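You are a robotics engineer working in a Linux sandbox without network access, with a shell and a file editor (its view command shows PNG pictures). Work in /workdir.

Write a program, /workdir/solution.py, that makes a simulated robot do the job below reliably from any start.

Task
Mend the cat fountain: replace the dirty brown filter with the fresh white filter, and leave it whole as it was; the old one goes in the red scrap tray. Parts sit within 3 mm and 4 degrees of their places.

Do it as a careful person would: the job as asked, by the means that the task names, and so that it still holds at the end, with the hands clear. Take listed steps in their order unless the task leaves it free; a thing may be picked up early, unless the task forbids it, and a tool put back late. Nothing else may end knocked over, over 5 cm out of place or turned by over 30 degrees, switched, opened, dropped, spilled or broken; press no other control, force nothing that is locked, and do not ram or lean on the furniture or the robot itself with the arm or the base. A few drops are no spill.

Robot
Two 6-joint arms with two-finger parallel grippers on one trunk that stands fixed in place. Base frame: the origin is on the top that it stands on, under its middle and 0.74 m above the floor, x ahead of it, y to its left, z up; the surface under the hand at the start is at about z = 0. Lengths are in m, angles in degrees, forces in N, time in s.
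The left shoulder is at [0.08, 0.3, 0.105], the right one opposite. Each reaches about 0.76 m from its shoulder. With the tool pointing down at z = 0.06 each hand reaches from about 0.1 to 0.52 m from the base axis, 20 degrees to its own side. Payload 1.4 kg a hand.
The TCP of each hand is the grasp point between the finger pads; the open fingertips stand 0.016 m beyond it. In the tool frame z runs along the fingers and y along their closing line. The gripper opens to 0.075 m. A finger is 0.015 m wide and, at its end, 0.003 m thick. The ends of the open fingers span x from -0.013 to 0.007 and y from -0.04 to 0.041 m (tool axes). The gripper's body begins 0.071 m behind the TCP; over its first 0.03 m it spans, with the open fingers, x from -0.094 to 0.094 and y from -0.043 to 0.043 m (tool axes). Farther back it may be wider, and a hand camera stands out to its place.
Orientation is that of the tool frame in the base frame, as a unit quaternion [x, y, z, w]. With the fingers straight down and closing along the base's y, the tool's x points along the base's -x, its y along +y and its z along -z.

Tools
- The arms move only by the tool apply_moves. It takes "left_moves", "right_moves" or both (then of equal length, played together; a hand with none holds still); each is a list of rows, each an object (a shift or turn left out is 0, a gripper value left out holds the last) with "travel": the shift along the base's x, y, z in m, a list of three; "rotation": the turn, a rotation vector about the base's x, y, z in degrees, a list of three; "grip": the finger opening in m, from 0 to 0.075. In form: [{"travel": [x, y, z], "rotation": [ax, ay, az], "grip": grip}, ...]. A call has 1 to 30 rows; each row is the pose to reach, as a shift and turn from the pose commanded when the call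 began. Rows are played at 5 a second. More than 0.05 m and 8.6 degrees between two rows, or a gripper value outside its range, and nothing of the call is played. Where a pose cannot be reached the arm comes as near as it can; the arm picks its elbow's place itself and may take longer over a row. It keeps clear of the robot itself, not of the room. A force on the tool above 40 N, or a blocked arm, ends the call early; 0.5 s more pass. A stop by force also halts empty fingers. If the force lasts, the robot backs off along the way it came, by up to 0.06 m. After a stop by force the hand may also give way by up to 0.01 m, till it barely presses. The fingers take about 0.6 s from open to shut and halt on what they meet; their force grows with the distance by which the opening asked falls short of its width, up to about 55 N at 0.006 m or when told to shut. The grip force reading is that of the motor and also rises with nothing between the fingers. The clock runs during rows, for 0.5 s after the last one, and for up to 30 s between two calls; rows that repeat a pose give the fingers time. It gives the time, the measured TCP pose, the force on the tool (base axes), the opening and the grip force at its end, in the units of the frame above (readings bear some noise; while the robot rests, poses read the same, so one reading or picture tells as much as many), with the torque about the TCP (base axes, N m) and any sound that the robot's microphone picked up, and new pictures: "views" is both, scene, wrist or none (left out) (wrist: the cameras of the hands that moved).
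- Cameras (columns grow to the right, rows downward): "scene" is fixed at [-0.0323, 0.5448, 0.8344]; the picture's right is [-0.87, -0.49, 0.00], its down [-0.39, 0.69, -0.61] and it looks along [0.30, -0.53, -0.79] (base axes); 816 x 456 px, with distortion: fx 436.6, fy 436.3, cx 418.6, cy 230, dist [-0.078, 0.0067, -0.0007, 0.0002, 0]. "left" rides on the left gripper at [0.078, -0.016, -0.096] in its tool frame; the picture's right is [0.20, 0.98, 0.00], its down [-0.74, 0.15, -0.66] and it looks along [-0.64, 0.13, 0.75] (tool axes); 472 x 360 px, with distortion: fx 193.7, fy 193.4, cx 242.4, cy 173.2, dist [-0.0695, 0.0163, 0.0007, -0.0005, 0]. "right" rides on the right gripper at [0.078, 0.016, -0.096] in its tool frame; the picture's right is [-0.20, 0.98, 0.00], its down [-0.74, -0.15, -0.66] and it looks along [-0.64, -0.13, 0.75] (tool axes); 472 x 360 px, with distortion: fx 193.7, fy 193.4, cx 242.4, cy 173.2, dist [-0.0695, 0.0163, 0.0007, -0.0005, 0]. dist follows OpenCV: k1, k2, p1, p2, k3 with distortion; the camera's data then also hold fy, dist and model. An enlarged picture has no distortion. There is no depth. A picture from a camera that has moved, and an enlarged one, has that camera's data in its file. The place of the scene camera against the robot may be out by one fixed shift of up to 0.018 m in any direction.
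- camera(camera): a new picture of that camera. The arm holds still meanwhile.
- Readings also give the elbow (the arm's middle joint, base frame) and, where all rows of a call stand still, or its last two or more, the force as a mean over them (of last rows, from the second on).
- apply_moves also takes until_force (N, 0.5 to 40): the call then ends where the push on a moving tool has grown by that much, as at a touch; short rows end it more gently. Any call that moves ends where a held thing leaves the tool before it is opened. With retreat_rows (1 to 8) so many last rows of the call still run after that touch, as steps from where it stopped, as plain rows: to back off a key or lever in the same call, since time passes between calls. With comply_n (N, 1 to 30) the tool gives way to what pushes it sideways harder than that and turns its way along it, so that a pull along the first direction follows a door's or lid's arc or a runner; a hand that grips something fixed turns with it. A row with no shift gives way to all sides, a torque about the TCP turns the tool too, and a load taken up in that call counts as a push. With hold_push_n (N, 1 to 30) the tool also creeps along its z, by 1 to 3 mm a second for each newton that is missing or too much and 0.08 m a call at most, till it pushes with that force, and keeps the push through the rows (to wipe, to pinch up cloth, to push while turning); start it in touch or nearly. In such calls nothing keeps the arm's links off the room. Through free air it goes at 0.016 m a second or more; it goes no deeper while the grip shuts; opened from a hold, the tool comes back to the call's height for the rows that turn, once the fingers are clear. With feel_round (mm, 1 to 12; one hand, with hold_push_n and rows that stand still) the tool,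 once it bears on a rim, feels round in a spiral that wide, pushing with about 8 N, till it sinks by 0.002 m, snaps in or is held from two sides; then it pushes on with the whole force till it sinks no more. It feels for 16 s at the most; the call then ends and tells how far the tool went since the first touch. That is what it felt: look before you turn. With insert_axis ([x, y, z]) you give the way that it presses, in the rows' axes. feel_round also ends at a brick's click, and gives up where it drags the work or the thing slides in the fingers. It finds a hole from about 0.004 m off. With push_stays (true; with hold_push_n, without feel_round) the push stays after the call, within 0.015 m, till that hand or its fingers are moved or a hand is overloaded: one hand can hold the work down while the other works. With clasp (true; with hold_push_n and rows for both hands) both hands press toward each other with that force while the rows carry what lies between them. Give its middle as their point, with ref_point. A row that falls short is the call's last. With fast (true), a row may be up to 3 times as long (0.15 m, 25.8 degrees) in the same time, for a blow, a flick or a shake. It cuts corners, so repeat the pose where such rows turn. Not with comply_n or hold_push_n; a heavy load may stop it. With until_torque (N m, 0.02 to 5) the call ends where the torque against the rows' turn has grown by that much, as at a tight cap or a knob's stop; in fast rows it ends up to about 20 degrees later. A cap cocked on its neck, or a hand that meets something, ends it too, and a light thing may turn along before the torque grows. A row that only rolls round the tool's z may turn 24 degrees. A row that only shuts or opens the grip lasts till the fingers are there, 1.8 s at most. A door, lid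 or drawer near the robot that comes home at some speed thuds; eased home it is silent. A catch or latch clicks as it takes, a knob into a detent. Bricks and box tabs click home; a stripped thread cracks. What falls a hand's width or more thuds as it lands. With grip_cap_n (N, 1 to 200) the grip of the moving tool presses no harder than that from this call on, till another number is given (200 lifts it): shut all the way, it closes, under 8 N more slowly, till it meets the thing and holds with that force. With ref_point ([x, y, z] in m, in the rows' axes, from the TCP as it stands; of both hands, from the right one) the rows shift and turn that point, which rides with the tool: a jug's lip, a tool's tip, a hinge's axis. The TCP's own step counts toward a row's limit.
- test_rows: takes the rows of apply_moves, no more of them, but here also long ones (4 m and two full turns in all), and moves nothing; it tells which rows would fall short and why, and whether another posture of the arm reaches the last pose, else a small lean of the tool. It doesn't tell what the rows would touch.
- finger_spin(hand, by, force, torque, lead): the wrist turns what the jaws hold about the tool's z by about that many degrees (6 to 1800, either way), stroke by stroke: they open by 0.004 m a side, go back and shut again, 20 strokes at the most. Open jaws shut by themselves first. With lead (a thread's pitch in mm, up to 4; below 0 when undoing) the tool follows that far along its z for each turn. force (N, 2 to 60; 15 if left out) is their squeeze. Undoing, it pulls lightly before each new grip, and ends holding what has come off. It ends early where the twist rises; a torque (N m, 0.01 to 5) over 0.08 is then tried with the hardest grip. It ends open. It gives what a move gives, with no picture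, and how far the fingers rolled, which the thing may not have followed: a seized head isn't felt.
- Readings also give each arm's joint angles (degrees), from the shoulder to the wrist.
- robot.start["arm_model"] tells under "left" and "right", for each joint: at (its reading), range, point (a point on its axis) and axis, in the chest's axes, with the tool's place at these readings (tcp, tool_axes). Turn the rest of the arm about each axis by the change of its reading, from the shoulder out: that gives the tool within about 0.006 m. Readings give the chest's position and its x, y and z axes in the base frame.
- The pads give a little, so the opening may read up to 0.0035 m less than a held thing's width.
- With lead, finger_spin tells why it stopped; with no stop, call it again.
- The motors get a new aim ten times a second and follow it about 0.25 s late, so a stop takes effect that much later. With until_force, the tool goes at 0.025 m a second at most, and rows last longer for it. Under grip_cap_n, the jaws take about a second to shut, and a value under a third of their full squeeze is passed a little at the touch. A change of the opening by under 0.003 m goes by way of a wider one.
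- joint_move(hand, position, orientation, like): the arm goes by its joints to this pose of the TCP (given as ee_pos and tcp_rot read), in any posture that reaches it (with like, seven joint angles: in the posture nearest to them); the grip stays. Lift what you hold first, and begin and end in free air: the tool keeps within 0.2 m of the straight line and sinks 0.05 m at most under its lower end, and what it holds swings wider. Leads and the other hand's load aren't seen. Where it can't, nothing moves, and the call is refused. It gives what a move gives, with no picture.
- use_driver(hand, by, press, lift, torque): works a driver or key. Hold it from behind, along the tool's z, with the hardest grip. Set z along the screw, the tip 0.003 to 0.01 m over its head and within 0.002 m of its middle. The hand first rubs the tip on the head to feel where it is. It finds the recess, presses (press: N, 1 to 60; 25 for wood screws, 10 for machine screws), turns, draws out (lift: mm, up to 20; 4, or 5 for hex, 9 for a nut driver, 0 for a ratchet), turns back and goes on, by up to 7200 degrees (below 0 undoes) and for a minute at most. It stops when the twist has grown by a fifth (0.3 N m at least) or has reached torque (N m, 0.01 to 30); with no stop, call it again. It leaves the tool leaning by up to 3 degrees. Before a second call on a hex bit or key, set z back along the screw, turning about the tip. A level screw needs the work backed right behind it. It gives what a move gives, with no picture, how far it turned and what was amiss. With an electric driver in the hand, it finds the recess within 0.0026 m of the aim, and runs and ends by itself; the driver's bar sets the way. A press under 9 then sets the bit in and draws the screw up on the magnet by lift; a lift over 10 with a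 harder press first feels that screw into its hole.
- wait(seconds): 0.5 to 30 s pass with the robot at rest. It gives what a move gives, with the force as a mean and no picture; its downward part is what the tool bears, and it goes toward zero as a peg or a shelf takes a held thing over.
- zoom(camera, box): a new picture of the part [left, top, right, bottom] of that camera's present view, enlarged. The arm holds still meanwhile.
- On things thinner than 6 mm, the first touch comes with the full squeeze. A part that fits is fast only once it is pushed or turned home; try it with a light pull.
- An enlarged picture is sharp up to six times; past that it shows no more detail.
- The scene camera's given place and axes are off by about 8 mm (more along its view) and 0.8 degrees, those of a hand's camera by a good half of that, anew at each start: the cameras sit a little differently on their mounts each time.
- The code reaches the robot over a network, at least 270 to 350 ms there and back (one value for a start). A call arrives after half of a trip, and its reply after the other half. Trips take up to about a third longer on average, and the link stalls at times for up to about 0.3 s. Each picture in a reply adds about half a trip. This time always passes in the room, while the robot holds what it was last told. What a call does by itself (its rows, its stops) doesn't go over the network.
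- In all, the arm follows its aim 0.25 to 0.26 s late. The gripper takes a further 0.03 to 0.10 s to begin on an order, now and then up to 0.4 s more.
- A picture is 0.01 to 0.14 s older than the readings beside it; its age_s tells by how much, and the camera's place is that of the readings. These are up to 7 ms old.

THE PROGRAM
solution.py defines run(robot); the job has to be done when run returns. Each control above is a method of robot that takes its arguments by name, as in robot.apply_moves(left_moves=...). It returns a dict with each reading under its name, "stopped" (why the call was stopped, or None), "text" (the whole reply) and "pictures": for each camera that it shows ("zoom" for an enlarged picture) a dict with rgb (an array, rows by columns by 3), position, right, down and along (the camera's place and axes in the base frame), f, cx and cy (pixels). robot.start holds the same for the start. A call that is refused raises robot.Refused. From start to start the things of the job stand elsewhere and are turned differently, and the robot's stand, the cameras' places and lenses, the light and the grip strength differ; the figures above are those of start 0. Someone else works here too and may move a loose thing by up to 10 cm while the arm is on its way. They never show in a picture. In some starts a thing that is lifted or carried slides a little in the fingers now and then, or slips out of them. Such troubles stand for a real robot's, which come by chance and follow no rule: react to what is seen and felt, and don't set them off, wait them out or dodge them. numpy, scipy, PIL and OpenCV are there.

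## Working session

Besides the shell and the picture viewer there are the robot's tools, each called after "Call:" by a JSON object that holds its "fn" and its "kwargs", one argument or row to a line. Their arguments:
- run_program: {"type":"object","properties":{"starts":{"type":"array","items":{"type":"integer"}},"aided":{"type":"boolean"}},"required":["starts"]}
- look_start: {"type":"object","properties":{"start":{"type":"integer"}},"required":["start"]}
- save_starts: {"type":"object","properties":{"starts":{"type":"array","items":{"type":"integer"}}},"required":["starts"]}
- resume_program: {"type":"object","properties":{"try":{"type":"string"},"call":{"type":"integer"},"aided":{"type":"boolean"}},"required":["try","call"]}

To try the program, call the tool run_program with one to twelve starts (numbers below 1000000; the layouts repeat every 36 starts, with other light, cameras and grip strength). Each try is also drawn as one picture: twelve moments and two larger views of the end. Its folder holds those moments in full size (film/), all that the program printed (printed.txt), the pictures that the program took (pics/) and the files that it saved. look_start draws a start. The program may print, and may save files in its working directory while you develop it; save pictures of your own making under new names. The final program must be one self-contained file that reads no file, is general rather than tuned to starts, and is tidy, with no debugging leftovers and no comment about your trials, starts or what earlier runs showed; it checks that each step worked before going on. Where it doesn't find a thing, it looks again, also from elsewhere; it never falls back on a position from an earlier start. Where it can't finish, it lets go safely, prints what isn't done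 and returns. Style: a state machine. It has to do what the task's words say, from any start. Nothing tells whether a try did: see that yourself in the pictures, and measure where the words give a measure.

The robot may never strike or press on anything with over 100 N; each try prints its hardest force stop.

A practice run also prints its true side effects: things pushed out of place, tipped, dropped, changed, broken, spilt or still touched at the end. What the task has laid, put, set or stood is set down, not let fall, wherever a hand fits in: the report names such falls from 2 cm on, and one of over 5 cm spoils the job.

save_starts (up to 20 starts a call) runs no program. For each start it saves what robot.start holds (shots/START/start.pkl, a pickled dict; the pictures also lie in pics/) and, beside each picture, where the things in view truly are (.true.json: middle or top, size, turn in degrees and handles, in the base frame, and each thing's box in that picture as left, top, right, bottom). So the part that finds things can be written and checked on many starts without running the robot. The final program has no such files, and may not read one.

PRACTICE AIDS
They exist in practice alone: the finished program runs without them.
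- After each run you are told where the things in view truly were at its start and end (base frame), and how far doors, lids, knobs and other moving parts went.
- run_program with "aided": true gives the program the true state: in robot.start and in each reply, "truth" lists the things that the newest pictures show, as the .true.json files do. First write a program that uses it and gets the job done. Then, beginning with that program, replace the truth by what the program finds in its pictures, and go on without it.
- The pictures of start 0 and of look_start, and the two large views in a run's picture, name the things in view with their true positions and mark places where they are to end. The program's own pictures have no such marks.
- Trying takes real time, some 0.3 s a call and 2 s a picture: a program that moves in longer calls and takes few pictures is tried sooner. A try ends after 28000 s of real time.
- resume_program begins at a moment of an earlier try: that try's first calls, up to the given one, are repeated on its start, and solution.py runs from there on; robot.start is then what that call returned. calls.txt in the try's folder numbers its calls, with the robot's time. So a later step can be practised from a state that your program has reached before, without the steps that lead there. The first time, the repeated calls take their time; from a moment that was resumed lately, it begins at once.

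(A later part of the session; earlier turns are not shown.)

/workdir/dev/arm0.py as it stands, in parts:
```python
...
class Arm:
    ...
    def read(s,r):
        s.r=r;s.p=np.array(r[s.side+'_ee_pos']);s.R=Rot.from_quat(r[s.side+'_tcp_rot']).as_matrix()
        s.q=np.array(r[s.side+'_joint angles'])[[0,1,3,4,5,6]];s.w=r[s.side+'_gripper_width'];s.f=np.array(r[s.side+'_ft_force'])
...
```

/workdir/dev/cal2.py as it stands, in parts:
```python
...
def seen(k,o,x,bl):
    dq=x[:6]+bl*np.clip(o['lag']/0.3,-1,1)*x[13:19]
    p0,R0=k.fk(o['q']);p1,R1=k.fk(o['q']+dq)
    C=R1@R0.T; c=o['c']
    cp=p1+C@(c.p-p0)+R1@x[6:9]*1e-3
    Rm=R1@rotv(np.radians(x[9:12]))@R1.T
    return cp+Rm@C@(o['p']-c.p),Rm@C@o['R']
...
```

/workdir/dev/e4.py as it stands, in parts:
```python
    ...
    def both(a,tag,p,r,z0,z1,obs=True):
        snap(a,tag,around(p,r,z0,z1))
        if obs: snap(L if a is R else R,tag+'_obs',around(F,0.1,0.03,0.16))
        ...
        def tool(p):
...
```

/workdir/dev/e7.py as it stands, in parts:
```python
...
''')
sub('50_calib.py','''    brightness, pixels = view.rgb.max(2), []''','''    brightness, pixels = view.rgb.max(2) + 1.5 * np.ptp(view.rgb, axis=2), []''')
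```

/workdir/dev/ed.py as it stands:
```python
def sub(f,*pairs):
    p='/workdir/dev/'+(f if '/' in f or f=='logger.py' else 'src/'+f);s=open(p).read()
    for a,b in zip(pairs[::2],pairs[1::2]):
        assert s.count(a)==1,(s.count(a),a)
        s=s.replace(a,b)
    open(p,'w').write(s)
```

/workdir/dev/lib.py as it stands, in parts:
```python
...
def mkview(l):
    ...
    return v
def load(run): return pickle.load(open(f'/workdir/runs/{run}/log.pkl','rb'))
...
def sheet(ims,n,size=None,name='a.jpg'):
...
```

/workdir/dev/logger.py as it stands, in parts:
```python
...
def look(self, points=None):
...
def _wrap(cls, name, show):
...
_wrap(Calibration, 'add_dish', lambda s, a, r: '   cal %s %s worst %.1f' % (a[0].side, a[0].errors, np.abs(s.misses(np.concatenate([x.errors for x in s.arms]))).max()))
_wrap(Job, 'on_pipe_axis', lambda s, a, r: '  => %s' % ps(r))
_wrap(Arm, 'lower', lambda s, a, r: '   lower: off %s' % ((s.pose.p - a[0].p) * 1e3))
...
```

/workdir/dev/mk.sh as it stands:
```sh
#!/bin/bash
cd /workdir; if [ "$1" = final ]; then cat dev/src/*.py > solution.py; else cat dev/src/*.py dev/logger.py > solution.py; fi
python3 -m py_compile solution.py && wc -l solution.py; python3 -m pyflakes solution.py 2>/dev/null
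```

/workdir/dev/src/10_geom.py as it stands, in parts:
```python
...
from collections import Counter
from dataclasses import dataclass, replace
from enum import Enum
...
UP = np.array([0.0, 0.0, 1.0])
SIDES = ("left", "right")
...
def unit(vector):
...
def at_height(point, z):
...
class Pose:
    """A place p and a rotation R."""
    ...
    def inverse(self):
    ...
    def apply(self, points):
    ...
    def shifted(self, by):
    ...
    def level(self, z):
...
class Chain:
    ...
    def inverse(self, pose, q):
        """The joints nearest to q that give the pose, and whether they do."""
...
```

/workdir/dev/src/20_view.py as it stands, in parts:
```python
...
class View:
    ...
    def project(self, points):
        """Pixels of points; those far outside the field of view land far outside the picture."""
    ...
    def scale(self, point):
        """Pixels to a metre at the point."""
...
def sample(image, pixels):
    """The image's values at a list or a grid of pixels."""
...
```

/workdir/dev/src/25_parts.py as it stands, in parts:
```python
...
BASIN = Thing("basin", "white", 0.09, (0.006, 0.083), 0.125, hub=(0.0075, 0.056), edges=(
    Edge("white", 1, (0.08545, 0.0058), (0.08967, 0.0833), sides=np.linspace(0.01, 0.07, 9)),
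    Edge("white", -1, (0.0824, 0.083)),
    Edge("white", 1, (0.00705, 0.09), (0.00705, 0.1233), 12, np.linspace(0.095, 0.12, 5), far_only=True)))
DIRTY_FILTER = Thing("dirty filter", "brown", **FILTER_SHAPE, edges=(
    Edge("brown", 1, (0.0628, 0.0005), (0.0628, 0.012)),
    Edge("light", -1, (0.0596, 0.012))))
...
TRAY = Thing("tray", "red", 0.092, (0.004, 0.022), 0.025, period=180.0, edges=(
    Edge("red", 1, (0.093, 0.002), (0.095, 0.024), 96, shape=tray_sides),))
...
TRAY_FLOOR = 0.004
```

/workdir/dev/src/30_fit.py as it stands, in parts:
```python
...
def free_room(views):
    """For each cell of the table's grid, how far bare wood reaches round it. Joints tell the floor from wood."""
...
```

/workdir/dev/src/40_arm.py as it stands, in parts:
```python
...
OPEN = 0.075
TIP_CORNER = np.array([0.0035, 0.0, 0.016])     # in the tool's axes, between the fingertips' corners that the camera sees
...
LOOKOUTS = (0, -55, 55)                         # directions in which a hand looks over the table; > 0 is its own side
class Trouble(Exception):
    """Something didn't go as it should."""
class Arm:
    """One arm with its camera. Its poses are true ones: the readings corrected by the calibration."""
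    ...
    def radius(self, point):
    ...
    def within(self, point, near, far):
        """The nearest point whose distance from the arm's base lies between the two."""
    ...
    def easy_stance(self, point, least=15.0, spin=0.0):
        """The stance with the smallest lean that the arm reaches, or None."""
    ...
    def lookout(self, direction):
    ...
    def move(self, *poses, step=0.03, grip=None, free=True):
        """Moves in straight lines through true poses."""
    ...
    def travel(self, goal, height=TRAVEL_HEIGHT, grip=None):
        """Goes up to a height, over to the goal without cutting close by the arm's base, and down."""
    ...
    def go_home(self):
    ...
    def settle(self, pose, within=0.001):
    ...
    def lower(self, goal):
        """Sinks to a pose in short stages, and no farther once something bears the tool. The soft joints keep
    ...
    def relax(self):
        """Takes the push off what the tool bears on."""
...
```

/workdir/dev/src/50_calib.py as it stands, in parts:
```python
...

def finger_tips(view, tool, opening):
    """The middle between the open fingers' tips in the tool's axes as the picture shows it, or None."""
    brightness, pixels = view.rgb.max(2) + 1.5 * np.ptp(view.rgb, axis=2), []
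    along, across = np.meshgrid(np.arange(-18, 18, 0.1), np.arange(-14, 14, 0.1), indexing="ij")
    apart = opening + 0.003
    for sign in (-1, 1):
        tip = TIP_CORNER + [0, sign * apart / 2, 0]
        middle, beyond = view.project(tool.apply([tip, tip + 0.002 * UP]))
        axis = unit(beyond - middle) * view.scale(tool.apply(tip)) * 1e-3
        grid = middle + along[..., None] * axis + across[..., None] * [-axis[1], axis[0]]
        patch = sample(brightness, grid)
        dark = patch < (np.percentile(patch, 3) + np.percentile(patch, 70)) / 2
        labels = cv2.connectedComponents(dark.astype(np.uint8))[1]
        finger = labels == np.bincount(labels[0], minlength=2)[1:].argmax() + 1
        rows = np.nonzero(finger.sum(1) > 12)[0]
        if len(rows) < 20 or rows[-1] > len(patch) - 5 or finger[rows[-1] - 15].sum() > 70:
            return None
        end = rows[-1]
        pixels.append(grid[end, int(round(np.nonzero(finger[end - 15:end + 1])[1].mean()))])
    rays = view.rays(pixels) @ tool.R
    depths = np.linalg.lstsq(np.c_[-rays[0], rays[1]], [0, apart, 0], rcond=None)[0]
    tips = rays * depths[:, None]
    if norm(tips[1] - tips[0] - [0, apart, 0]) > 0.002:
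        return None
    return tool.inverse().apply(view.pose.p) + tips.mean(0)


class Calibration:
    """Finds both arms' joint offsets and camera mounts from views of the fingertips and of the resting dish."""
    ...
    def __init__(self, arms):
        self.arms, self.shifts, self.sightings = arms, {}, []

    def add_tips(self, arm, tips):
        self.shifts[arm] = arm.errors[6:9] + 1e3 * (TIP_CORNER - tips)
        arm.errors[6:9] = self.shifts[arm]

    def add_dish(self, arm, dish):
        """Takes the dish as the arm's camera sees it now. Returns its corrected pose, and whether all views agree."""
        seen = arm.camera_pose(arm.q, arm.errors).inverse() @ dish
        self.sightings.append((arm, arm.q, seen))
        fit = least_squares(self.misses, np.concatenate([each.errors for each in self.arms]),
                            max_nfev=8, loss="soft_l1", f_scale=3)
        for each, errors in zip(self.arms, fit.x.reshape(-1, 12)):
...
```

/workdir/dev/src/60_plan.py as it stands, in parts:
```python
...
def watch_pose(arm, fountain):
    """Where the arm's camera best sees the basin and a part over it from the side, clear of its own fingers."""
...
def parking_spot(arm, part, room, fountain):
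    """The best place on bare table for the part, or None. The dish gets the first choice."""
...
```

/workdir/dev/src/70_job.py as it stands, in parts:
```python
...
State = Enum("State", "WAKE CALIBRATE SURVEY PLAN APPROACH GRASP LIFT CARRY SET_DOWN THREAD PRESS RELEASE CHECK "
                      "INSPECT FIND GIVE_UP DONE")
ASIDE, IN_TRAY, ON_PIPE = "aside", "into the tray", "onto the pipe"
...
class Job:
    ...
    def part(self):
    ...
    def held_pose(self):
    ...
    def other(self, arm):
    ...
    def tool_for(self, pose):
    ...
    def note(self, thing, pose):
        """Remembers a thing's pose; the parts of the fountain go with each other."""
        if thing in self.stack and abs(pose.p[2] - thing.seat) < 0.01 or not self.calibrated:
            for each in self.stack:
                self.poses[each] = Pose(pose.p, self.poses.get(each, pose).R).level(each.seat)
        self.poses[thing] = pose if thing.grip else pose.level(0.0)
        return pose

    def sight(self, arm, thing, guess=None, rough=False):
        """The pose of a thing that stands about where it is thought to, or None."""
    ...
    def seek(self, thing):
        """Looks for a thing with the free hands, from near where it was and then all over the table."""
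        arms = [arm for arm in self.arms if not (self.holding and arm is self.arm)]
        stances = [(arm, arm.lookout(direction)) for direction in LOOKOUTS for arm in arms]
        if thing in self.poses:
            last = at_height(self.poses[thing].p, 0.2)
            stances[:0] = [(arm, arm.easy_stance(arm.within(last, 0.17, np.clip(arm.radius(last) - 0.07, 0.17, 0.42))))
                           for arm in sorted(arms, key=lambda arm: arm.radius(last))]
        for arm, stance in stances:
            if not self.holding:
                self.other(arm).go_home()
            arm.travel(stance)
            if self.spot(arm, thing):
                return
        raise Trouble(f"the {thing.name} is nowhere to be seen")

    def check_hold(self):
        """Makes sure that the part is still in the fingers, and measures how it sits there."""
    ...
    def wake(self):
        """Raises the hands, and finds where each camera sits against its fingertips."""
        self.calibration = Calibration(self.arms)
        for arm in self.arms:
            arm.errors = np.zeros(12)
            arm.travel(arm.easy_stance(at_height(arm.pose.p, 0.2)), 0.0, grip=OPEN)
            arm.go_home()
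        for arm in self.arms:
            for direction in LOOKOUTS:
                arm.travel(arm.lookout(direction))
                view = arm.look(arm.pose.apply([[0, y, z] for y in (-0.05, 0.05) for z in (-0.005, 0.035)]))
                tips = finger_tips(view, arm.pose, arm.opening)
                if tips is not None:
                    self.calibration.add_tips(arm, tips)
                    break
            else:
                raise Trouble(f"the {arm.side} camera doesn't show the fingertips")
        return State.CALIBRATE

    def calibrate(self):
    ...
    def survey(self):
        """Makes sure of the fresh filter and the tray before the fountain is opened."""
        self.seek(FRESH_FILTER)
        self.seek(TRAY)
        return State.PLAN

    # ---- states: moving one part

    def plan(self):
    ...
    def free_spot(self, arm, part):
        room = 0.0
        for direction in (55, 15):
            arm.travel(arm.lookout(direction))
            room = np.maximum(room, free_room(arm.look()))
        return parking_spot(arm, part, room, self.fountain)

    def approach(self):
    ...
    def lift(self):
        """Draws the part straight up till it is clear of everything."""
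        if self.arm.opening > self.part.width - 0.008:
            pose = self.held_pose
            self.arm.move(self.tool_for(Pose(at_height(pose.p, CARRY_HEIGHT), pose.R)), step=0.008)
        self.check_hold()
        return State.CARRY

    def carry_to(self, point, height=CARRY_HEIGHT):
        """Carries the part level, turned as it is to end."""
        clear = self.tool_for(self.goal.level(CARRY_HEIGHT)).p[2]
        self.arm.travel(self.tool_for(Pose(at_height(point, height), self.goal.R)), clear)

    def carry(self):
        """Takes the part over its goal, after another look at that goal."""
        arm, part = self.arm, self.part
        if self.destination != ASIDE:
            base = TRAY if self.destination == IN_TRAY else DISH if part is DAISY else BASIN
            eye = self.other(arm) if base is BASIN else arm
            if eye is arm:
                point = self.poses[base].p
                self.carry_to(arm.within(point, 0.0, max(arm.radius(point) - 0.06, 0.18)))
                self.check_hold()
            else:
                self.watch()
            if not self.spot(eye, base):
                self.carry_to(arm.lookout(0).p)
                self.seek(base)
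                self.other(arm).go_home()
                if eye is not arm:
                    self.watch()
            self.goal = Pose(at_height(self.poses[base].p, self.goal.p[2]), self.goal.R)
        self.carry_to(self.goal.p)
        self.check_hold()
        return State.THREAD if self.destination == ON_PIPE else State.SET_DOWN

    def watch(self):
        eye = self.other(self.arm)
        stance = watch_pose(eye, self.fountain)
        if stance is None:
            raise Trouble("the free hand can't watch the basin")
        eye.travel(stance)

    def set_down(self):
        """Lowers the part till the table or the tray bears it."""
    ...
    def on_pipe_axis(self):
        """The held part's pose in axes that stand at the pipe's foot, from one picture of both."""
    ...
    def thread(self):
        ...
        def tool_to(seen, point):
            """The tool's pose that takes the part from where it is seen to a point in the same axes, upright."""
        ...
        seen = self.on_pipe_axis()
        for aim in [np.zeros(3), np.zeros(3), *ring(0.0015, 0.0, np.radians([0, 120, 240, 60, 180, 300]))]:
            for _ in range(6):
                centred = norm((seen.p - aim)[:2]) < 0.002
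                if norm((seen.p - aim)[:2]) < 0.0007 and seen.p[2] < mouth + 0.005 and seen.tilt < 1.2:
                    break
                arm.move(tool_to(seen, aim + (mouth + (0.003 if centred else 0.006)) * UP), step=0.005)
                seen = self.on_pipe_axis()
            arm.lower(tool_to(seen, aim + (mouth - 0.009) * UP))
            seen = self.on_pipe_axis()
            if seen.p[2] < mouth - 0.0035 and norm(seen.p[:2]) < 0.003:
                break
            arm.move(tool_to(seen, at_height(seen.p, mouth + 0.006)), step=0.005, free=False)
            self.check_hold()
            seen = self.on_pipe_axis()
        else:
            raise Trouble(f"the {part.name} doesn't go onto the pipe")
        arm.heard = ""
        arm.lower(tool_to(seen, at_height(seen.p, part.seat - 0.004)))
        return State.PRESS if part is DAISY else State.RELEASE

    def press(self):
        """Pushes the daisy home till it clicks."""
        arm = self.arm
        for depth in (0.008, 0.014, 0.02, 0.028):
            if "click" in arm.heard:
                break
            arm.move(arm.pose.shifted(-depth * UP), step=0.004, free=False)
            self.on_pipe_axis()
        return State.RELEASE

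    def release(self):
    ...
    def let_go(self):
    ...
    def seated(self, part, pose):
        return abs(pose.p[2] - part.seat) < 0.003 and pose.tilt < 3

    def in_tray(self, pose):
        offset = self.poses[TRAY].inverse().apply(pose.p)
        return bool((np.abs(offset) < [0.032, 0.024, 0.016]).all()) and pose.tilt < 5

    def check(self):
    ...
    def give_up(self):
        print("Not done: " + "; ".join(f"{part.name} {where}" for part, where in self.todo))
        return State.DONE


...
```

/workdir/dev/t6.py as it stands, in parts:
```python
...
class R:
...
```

```bash
cd /workdir/dev; cat > e8.py <<'EOF'
from ed import sub
sub('70_job.py',
'''        self.poses[thing] = pose if thing.grip else pose.level(0.0)
''','''        self.poses[thing] = pose.level(0.0) if thing is BASIN else pose
''',
'''        """Looks for a thing with the free hands, from near where it was and then all over the table."""''',
'''        """Looks for a thing with the free hands, from near where it was and then all over the table.
        Returns the arm that sees it."""''',
'''            stances[:0] = [(arm, arm.easy_stance(arm.within(last, 0.17, np.clip(arm.radius(last) - 0.07, 0.17, 0.42))))
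                           for arm in sorted(arms, key=lambda arm: arm.radius(last))]
        for arm, stance in stances:
''','''            stances[:0] = [(arm, arm.easy_stance(arm.within(last, 0.17, np.clip(arm.radius(last) - 0.07, 0.17, 0.42))))
                           for arm in sorted(arms, key=lambda arm: arm.radius(last))]
        for arm, stance in stances:
            if stance is None:
                continue
''',
'''            if self.spot(arm, thing):
                return
''','''            if self.spot(arm, thing):
                return arm
''',
'''        """Raises the hands, and finds where each camera sits against its fingertips."""
        self.calibration = Calibration(self.arms)
        for arm in self.arms:
            arm.errors = np.zeros(12)
            arm.travel(arm.easy_stance(at_height(arm.pose.p, 0.2)), 0.0, grip=OPEN)
            arm.go_home()
        for arm in self.arms:
            for direction in LOOKOUTS:
                arm.travel(arm.lookout(direction))
                view = arm.look(arm.pose.apply([[0, y, z] for y in (-0.05, 0.05) for z in (-0.005, 0.035)]))
                tips = finger_tips(view, arm.pose, arm.opening)
                if tips is not None:
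                    self.calibration.add_tips(arm, tips)
                    break
            else:
                raise Trouble(f"the {arm.side} camera doesn't show the fingertips")
        return State.CALIBRATE
''','''        """Finds where each camera sits against its fingertips, and raises the hands."""
        self.calibration = Calibration(self.arms)
        for arm in self.arms:
            found = self.calibration.add_tips(arm)
            arm.travel(arm.easy_stance(at_height(arm.pose.p, 0.2)) or arm.lookout(0), 0.0, grip=OPEN)
            for direction in LOOKOUTS:
                if not found:
                    arm.travel(arm.lookout(direction))
                    found = self.calibration.add_tips(arm)
            arm.go_home()
            if not found:
                raise Trouble(f"the {arm.side} camera doesn't show the fingertips")
        return State.CALIBRATE
''',
'''        room = 0.0
        for direction in (55, 15):
            arm.travel(arm.lookout(direction))
            room = np.maximum(room, free_room(arm.look()))
        return parking_spot(arm, part, room, self.fountain)
''','''        """A place on the table where the arm can lay the part, or None."""
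        views = []
        for directions in ((0, 30, 60), (-30, -60)):
            for direction in directions:
                arm.travel(arm.lookout(direction))
                views.append(arm.look())
            spot = parking_spot(arm, part, free_room(views), self.fountain)
            if spot is not None:
                return spot
        return None
''',
'''                self.watch()
            if not self.spot(eye, base):''','''                eye.travel(watch_pose(eye, self.fountain))
            if not self.spot(eye, base):''',
'''                if eye is not arm:
                    self.watch()
''','''                if eye is not arm:
                    eye.travel(watch_pose(eye, self.fountain))
''',
'''    def watch(self):
        eye = self.other(self.arm)
        stance = watch_pose(eye, self.fountain)
        if stance is None:
            raise Trouble("the free hand can't watch the basin")
        eye.travel(stance)

''','',
'''        self.check_hold()
        arm.settle(self.tool_for(self.goal.shifted(0.045 * UP)), 0.002)
        for depth in (0.005, 0.01, 0.015):
            short = arm.lower(self.tool_for(self.goal.shifted(-depth * UP)))
            if short > 0.004:
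                break
        if short - depth > 0.012:
''','''        self.check_hold()
        if self.destination == IN_TRAY and self.sight(arm, TRAY):
            self.goal = Pose(self.poses[TRAY].apply(TRAY_FLOOR * UP), self.goal.R)
        arm.settle(self.tool_for(self.goal.shifted(0.045 * UP)), 0.002)
        for depth in (0.005, 0.01, 0.015, 0.02, 0.025):
            short = arm.lower(self.tool_for(self.goal.shifted(-depth * UP)))
            if short > 0.004:
                break
        if short - depth > 0.022:
''',
'''            arm.lower(tool_to(seen, aim + (mouth - 0.009) * UP))
''','''            arm.heard = ""
            arm.lower(tool_to(seen, aim + (mouth - 0.009) * UP))
''',
'''        arm.heard = ""
        arm.lower(tool_to(seen, at_height(seen.p, part.seat - 0.004)))''','''        arm.lower(tool_to(seen, at_height(seen.p, part.seat - 0.004)))''',
'''        """Pushes the daisy home till it clicks."""
        arm = self.arm
        for depth in (0.008, 0.014, 0.02, 0.028):
            if "click" in arm.heard:
                break
            arm.move(arm.pose.shifted(-depth * UP), step=0.004, free=False)
            self.on_pipe_axis()
        return State.RELEASE
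''','''        """Pushes the daisy home till it snaps in."""
        arm = self.arm
        for depth in (0.008, 0.014, 0.02, 0.028):
            if "snap" not in arm.heard:
                arm.move(arm.pose.shifted(-depth * UP), step=0.004, free=False)
        if "snap" not in arm.heard:
            raise Trouble("the daisy doesn't snap in")
        return State.RELEASE
''',
'''        return abs(pose.p[2] - part.seat) < 0.003 and pose.tilt < 3

    def in_tray(self, pose):
        offset = self.poses[TRAY].inverse().apply(pose.p)
        return bool((np.abs(offset) < [0.032, 0.024, 0.016]).all()) and pose.tilt < 5
''','''        return abs(pose.p[2] - part.seat) < 0.004 and pose.tilt < 4

    def in_tray(self):
        """Whether the dirty filter lies flat in the tray, as one hand sees both."""
        pose = self.spot(self.seek(TRAY), DIRTY_FILTER)
        offset = pose and self.poses[TRAY].inverse() @ pose
        return bool(offset and (np.abs(offset.p) < [0.032, 0.024, 0.022]).all() and offset.tilt < 6)
''',
'''            self.seek(TRAY)
            good = self.in_tray(pose)
        else:
            good = pose.p[2] < 0.015 and pose.tilt < 8
''','''            good = self.in_tray()
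        else:
            good = pose.p[2] < 0.025 and pose.tilt < 9
''',
'''        self.seek(TRAY)
        self.seek(DIRTY_FILTER)
        if not self.in_tray(self.poses[DIRTY_FILTER]):
''','''        if not self.in_tray():
''',
'''        print("Not done: " + "; ".join(f"{part.name} {where}" for part, where in self.todo))
        return State.DONE
''','''        """Lays down what is held, takes the hands clear, and tells what is left."""
        print("Not done: " + ("; ".join(f"{part.name} {where}" for part, where in self.todo) or "the last look"))
        if self.holding:
            self.goal = self.rests[self.part]
            with suppress(Trouble, self.robot.Refused):
                self.lift()
                self.carry_to(self.goal.p)
            with suppress(Trouble, self.robot.Refused):
                self.arm.lower(self.tool_for(self.held_pose.level(-0.02)))
            with suppress(Trouble, self.robot.Refused):
                self.arm.relax()
                self.let_go()
        for arm in self.arms:
            with suppress(Trouble, self.robot.Refused):
                arm.go_home()
        return State.DONE
''')
sub('10_geom.py','from dataclasses import','from contextlib import suppress\nfrom dataclasses import')
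sub('50_calib.py','''        self.arms, self.shifts, self.sightings = arms, {}, []

    def add_tips(self, arm, tips):
        self.shifts[arm] = arm.errors[6:9] + 1e3 * (TIP_CORNER - tips)
        arm.errors[6:9] = self.shifts[arm]
''','''        self.arms, self.shifts, self.sightings = arms, {}, []
        for arm in arms:
            arm.errors = np.zeros(12)

    def add_tips(self, arm):
        """Takes a look at the arm's open fingers. Returns whether it shows their tips."""
        view = arm.look(arm.pose.apply([[0, y, z] for y in (-0.05, 0.05) for z in (-0.005, 0.035)]))
        tips = finger_tips(view, arm.pose, arm.opening)
        if tips is not None:
            arm.errors[6:9] = self.shifts[arm] = 1e3 * (TIP_CORNER - tips)
        return tips is not None
''')
sub('logger.py',"_wrap(Job, 'on_pipe_axis'","_wrap(Calibration, 'add_tips', lambda s, a, r: '   tips %s %s %s' % (a[0].side, r, a[0].errors[6:9]))\n_wrap(Job, 'on_pipe_axis'")
EOF
python3 e8.py; cat > t8.py <<'EOF'
__name__='x';exec(open('/workdir/dev/t6.py').read())
for run in ('011_start1','011_start4','011_start8','011_start31'):
    for l in load(run):
        if 'wake' in l['tag']:
            v=mkview(l);t=finger_tips(v,v.tool,v.opening);print(run,l['tag'],l['side'],None if t is None else (TIP_CORNER-t)*1e3)
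bad=0
for n in range(36):
    if not os.path.exists(f'/workdir/shots/{n}/start.pkl'): continue
    st=pickle.load(open(f'/workdir/shots/{n}/start.pkl','rb'));o=[]
    for s in SIDES:
        a=Arm(R(st),s);t=finger_tips(a.lens,a.reading,a.opening);o.append(None if t is None else ((TIP_CORNER-t)*1e3).round(1))
    print(n,o)
EOF
python3 t8.py 2>&1 | awk 'NR<=14 || NR>28'; ./mk.sh
```

```text
011_start1 0 wake left [-2.6  1.7  2.6]
011_start1 1 wake right [-4.3 -2.8  1.2]
011_start4 0 wake left [-6.1  2.7  1.6]
011_start4 1 wake right [-7.8 -3.6 11.4]
011_start8 0 wake left None
011_start8 1 wake left None
011_start8 2 wake left [ 2.3  2.6 -2.1]
011_start8 3 wake right None
011_start31 0 wake left [-2.7 -1.1 -6.3]
011_start31 1 wake right None
011_start31 2 wake right None
011_start31 3 wake right None
011_start31 4 wake left [-2.6 -1.2 -6.3]
011_start31 5 wake right None
011_start31 20 wake left [-2.6 -1.2 -6.3]
011_start31 21 wake right None
011_start31 22 wake right None
011_start31 23 wake right None
011_start31 24 wake left [-2.7 -1.1 -6.2]
011_start31 25 wake right None
011_start31 26 wake right None
011_start31 27 wake right None
011_start31 28 wake left [-2.6 -1.2 -6.3]
011_start31 29 wake right None
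011_start31 30 wake right None
011_start31 31 wake right None
0 [array([1.4, 0.1, 1.5]), array([-12.9,  -2.4,   7.2])]
1 [array([-2.4,  2. ,  2.7]), array([-4.2, -2.6,  1.3])]
2 [array([-1.8,  1.2,  1. ]), array([-7.9,  1.7,  2.5])]
3 [array([ 5.2, -4.7, -8.5]), array([ 1.2,  1. , -6.5])]
4 [array([-6.1,  2.9,  1.4]), array([-7.9, -3.5, 11.6])]
5 [array([-7.8,  2.2,  1.5]), array([13.4, -0.5, -9.7])]
6 [array([ 3.2, -1.3, -1.8]), array([-7.4,  2.3,  2.9])]
7 [array([-3.3, -3. ,  6.1]), array([-0.7,  5.1, -3.2])]
8 [array([ 2.4,  2.8, -2.3]), array([ 4.2, -1.2, -2.3])]
9 [array([-6.5, -2.8, -4.6]), array([ 3.6, -0.3,  2. ])]
10 [array([2.8, 1.3, 0.8]), array([-0.1, -3.1, -4.9])]
11 [array([-4.2,  0.1,  2.1]), array([-3.8,  0.2,  3.4])]
12 [array([ 13.7,  -9.4, -15.7]), array([-4.5,  0.6,  4.5])]
13 [array([-1.8,  2.4, -5.9]), array([-5. , -1.8,  5.9])]
14 [array([-8.8,  1.4, -0.7]), array([ 2.9, -0.3, -1.3])]
15 [array([-0.9,  0.5, -6.2]), array([-1.1,  5.1,  1.3])]
16 [array([-1.9, -0.9,  1.5]), array([-6.1, -2. ,  8.3])]
18 [array([-2. ,  5.8,  5.6]), array([-3.5, -1.9, -1. ])]
19 [array([-5.3, -0.4, -0.4]), array([-1. , -1.2, -5.5])]
20 [array([ 0.8, -0.6, -0.8]), array([-2.4, -1.9,  5.3])]
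21 [array([-5. , -0.5,  1.7]), array([-6.5, -1.9, -2.3])]
22 [array([  4.1,  -2.4, -14.4]), array([-3.5, -1.8, -3.5])]
23 [array([  5.6,  -4.1, -14.5]), array([-10.9,  -3.7,  11.4])]
24 [None, array([ 1.3,  1.4, -3.3])]
25 [array([  6.4,  -2.5, -11.9]), None]
26 [array([ 25.4,  -8. , -29.1]), array([-8.8, -0.5, -2.8])]
27 [array([-7.2,  2.8,  3.5]), array([ 0.7, -2.1, -6.7])]
28 [array([-6.3,  0.2, -2.8]), array([ 2.5,  1.6, -0.4])]
29 [array([-1.5, -0.6,  0.9]), array([-3.4,  3.4, -2.6])]
30 [array([ 2.7,  1.2, -6. ]), array([  5.1,  -1.1, -10.1])]
31 [None, None]
32 [array([-4.5,  0.8, 10. ]), array([-4.5, -3.9, -1.4])]
33 [array([ 3.6, -4.5, -1. ]), array([ 1.6,  0.8, -4.1])]
34 [array([ 4.2, -4.3, -4.6]), array([ 0. ,  2. , -3.8])]
35 [array([ 2.5, -1.6, -9.3]), array([-4.5,  0.9, -5.2])]
1406 solution.py
```

```bash
cd /workdir/dev; cat > t9.py <<'EOF'
__name__='x';exec(open('/workdir/dev/t6.py').read())
def patches(view,tool,opening,text):
    out=[]
    br=view.rgb.max(2) + 1.5 * np.ptp(view.rgb, axis=2)
    along, across = np.meshgrid(np.arange(-18, 18, 0.1), np.arange(-14, 14, 0.1), indexing="ij")
    for sign in (-1, 1):
        tip = TIP_CORNER + [0, sign * (opening+0.003) / 2, 0]
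        middle, beyond = view.project(tool.apply([tip, tip + 0.002 * UP]))
        axis = unit(beyond - middle) * view.scale(tool.apply(tip)) * 1e-3
        grid = middle + along[..., None] * axis + across[..., None] * [-axis[1], axis[0]]
        im=np.dstack([sample(np.ascontiguousarray(view.rgb[...,c]),grid) for c in (2,1,0)]).astype(np.uint8)
        patch=sample(br,grid);dark = patch < (np.percentile(patch, 3) + np.percentile(patch, 70)) / 2
        cv2.drawContours(im,cv2.findContours(dark.astype(np.uint8),cv2.RETR_LIST,1)[0],-1,(0,255,0),1)
        out.append(im)
    im=np.hstack(out);cv2.putText(im,text,(4,350),0,1,(255,0,255),2);return im
ims=[]
for run,i in (('011_start8',0),('011_start8',1),('011_start8',3),('011_start31',1),('011_start31',2),('011_start31',3)):
    v=mkview(load(run)[i]);ims.append(patches(v,v.tool,v.opening,run+' %d'%i))
for n,s in ((26,'left'),(12,'left'),(24,'left'),(25,'right'),(31,'left'),(31,'right')):
    st=pickle.load(open(f'/workdir/shots/{n}/start.pkl','rb'));a=Arm(R(st),s);ims.append(patches(a.lens,a.reading,a.opening,'%d %s %.4f'%(n,s,a.opening)))
sheet(ims,3)
EOF
python3 t9.py
```

```text
(no output)
```

View /workdir/dev/a.jpg

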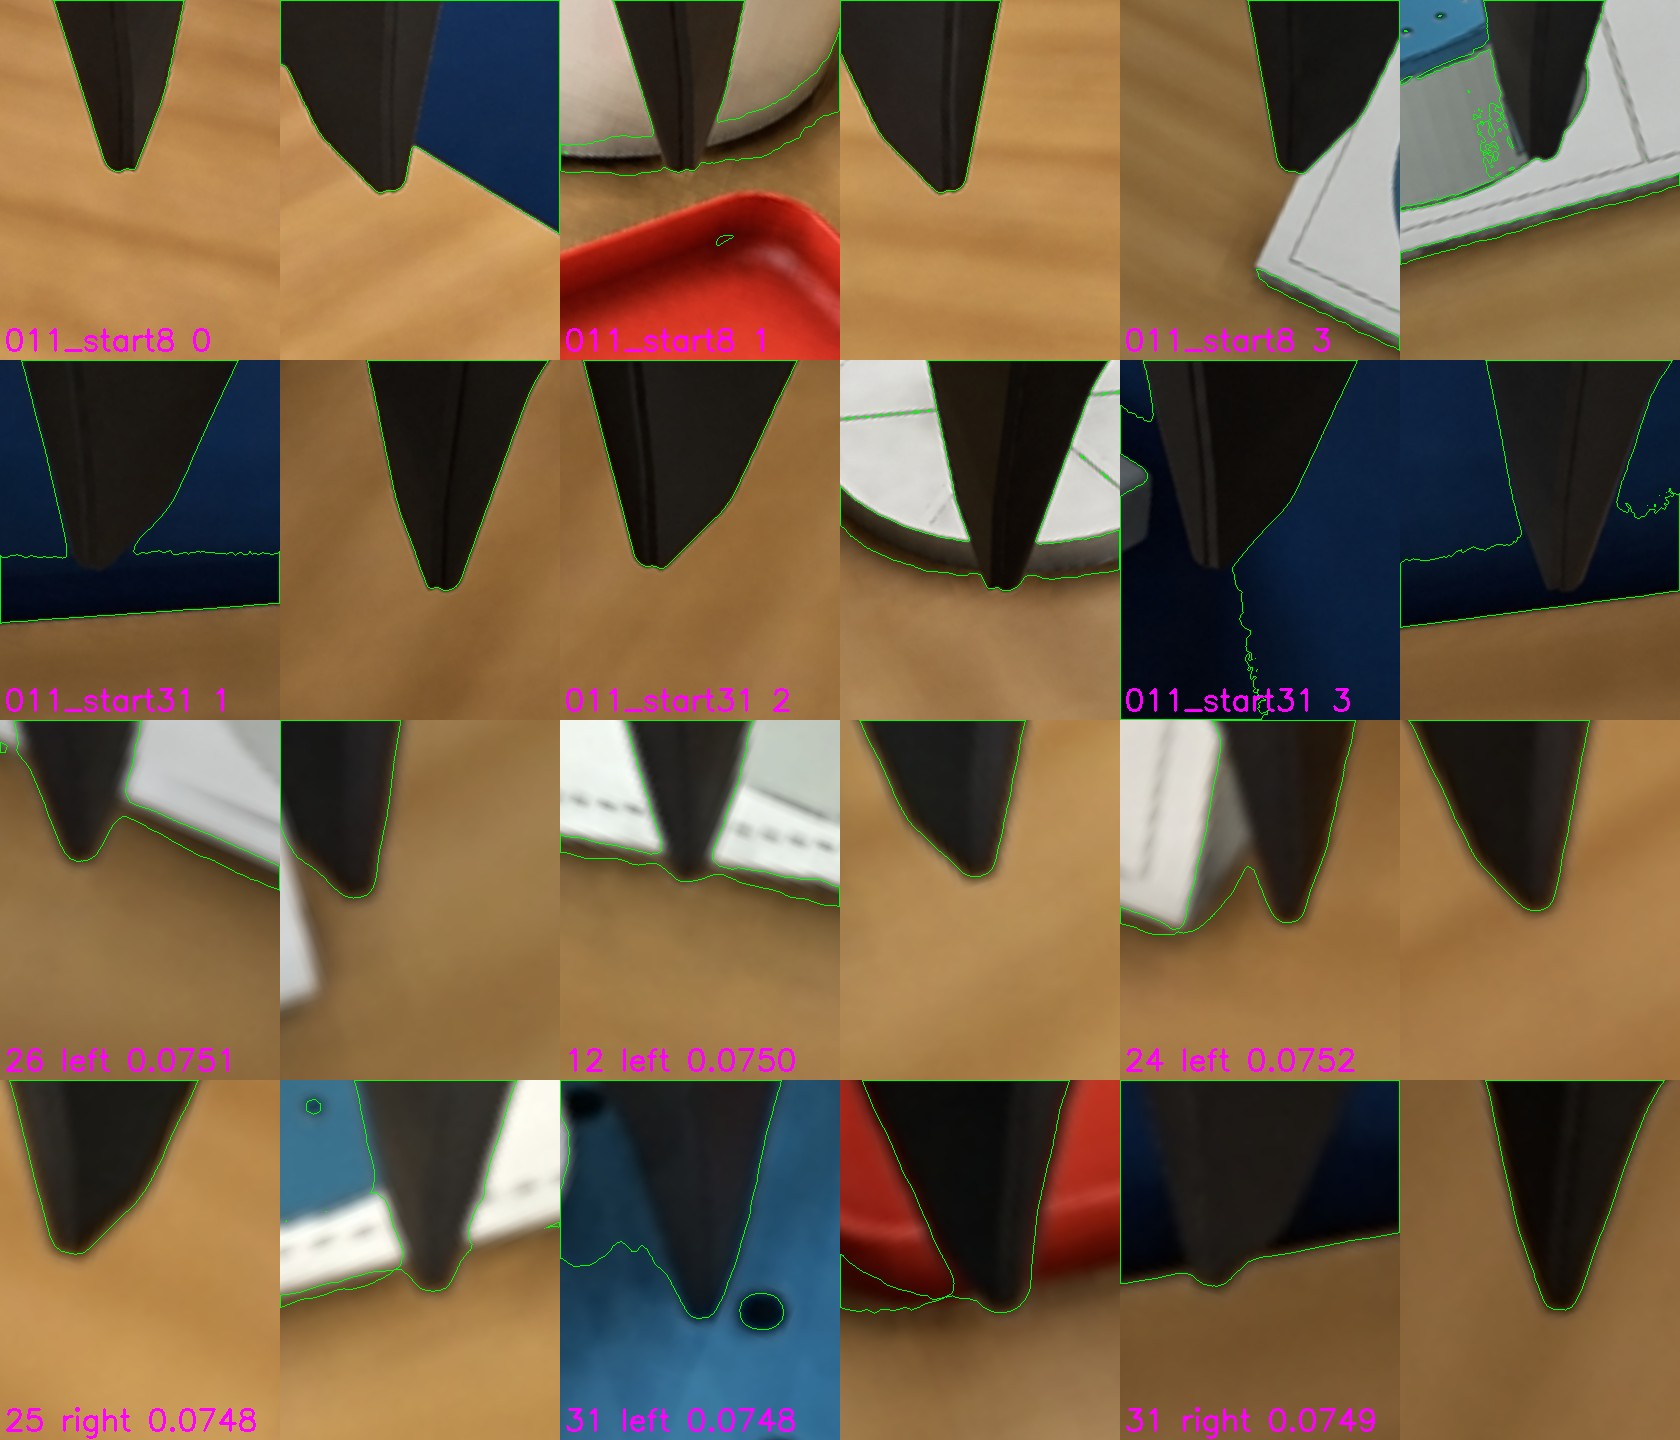

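```bash
cd /workdir/dev; cat > e9.py <<'EOF'
from ed import sub
sub('50_calib.py',
'''def finger_tips(view, tool, opening):
    """The middle between the open fingers' tips in the tool's axes as the picture shows it, or None."""
    brightness, pixels = view.rgb.max(2) + 1.5 * np.ptp(view.rgb, axis=2), []
''','''def finger_tips(views, tool, opening):
    """The middle between the open fingers' tips in the tool's axes, or None. The views are taken against different
    backgrounds, so only the fingers are dark in all of them; the tool's pose is that of the last."""
    brightness = np.max([view.rgb.max(2) + np.ptp(view.rgb, axis=2) for view in views], axis=0)
    view, pixels = views[-1], []
''',
'''        if len(rows) < 20 or rows[-1] > len(patch) - 5 or finger[rows[-1] - 15].sum() > 70:
            return None
        end = rows[-1]
''','''        end = rows[-1] if len(rows) > 60 else len(patch)
        if end > len(patch) - 5 or (finger[[end - 15, end - 30, end - 60]].sum(1) > [72, 92, 135]).any():
            return None
''',
'''    def add_tips(self, arm):
        """Takes a look at the arm's open fingers. Returns whether it shows their tips."""
        view = arm.look(arm.pose.apply([[0, y, z] for y in (-0.05, 0.05) for z in (-0.005, 0.035)]))
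        tips = finger_tips(view, arm.pose, arm.opening)
        if tips is not None:
            arm.errors[6:9] = self.shifts[arm] = 1e3 * (TIP_CORNER - tips)
        return tips is not None
''','''    def add_tips(self, arm, tips):
        arm.errors[6:9] = self.shifts[arm] = 1e3 * (TIP_CORNER - tips)
''')
sub('70_job.py','''            found = self.calibration.add_tips(arm)
            arm.travel(arm.easy_stance(at_height(arm.pose.p, 0.2)) or arm.lookout(0), 0.0, grip=OPEN)
            for direction in LOOKOUTS:
                if not found:
                    arm.travel(arm.lookout(direction))
                    found = self.calibration.add_tips(arm)
            arm.go_home()
            if not found:
                raise Trouble(f"the {arm.side} camera doesn't show the fingertips")
''','''            views = [arm.look(arm.pose.apply(FINGERS))]
            arm.travel(arm.easy_stance(at_height(arm.pose.p, 0.2)) or arm.lookout(0), 0.0, grip=OPEN)
            for direction in (-30, 0, 30, 60, -60):
                arm.travel(arm.lookout(direction))
                views.append(arm.look(arm.pose.apply(FINGERS)))
                tips = finger_tips(views, arm.pose, arm.opening) if len(views) > 2 else None
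                if tips is not None:
                    break
            arm.go_home()
            if tips is None:
                raise Trouble(f"the {arm.side} camera doesn't show the fingertips")
            self.calibration.add_tips(arm, tips)
''')
sub('40_arm.py','''PINCH =''','''FINGERS = np.array([[0.0, y, z] for y in (-0.05, 0.05) for z in (-0.005, 0.035)])
PINCH =''')
sub('logger.py',"'   tips %s %s %s' % (a[0].side, r, a[0].errors[6:9])","'   tips %s %s' % (a[0].side, a[0].errors[6:9])")
EOF
python3 e9.py; cat > t8.py <<'EOF'
__name__='x';exec(open('/workdir/dev/t6.py').read())
for run,idx in (('011_start8',[0,1]),('011_start8',[0,1,2]),('011_start8',[2]),('011_start8',[3]),('011_start31',[1,2]),('011_start31',[1,2,3]),('011_start31',[0]),('011_start1',[0]),('011_start1',[1]),('011_start4',[0]),('011_start4',[1])):
    L=load(run);V=[mkview(L[i]) for i in idx];v=V[-1];t=finger_tips(V,v.tool,v.opening);print(run,idx,None if t is None else (TIP_CORNER-t)*1e3)
o=[]
for n in range(36):
    if not os.path.exists(f'/workdir/shots/{n}/start.pkl'): continue
    st=pickle.load(open(f'/workdir/shots/{n}/start.pkl','rb'))
    for s in SIDES:
        a=Arm(R(st),s);t=finger_tips([a.lens],a.reading,a.opening)
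        if t is None or n in (12,26,23,22): print(n,s,None if t is None else ((TIP_CORNER-t)*1e3).round(1))
EOF
python3 t8.py; ./mk.sh
```

```text
011_start8 [0, 1] [ 2.2  2.6 -2. ]
011_start8 [0, 1, 2] [ 2.2  2.6 -2. ]
011_start8 [2] [ 2.3  2.6 -2.1]
011_start8 [3] None
011_start31 [1, 2] [-7.1  0.1  2.4]
011_start31 [1, 2, 3] [-7.1  0.1  2.4]
011_start31 [0] None
011_start1 [0] [-2.6  1.7  2.6]
011_start1 [1] [-4.3 -2.8  1.2]
011_start4 [0] [-6.1  2.7  1.6]
011_start4 [1] [-7.7 -3.6 11.3]
8 right None
12 left None
12 right [-4.4  0.6  4.4]
22 left [  4.1  -2.4 -14.4]
22 right [-3.5 -1.8 -3.6]
23 left [  5.6  -4.1 -14.7]
23 right [-10.9  -3.7  11.4]
24 left None
26 left [ 25.2  -7.9 -29. ]
26 right [-8.8 -0.5 -2.8]
28 left None
31 left None
31 right None
1407 solution.py
```

```bash
cd /workdir/dev; python3 - <<'EOF'
from ed import sub
sub('50_calib.py','''        if end > len(patch) - 5 or (finger[[end - 15, end - 30, end - 60]].sum(1) > [72, 92, 135]).any():
            return None
''','''        cut_off = end > len(patch) - 5 or finger[end - 15:, [0, -1]].any()
        if cut_off or (finger[[end - 15, end - 30, end - 60]].sum(1) > [72, 92, 140]).any():
            return None
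''')
EOF
python3 t8.py | tail -12; ./mk.sh
```

```text
12 left None
12 right [-4.4  0.6  4.4]
22 left [  4.1  -2.4 -14.4]
22 right [-3.5 -1.8 -3.6]
23 left [  5.6  -4.1 -14.7]
23 right [-10.9  -3.7  11.4]
24 left None
26 left None
26 right [-8.8 -0.5 -2.8]
28 left None
31 left None
31 right None
1408 solution.py
```

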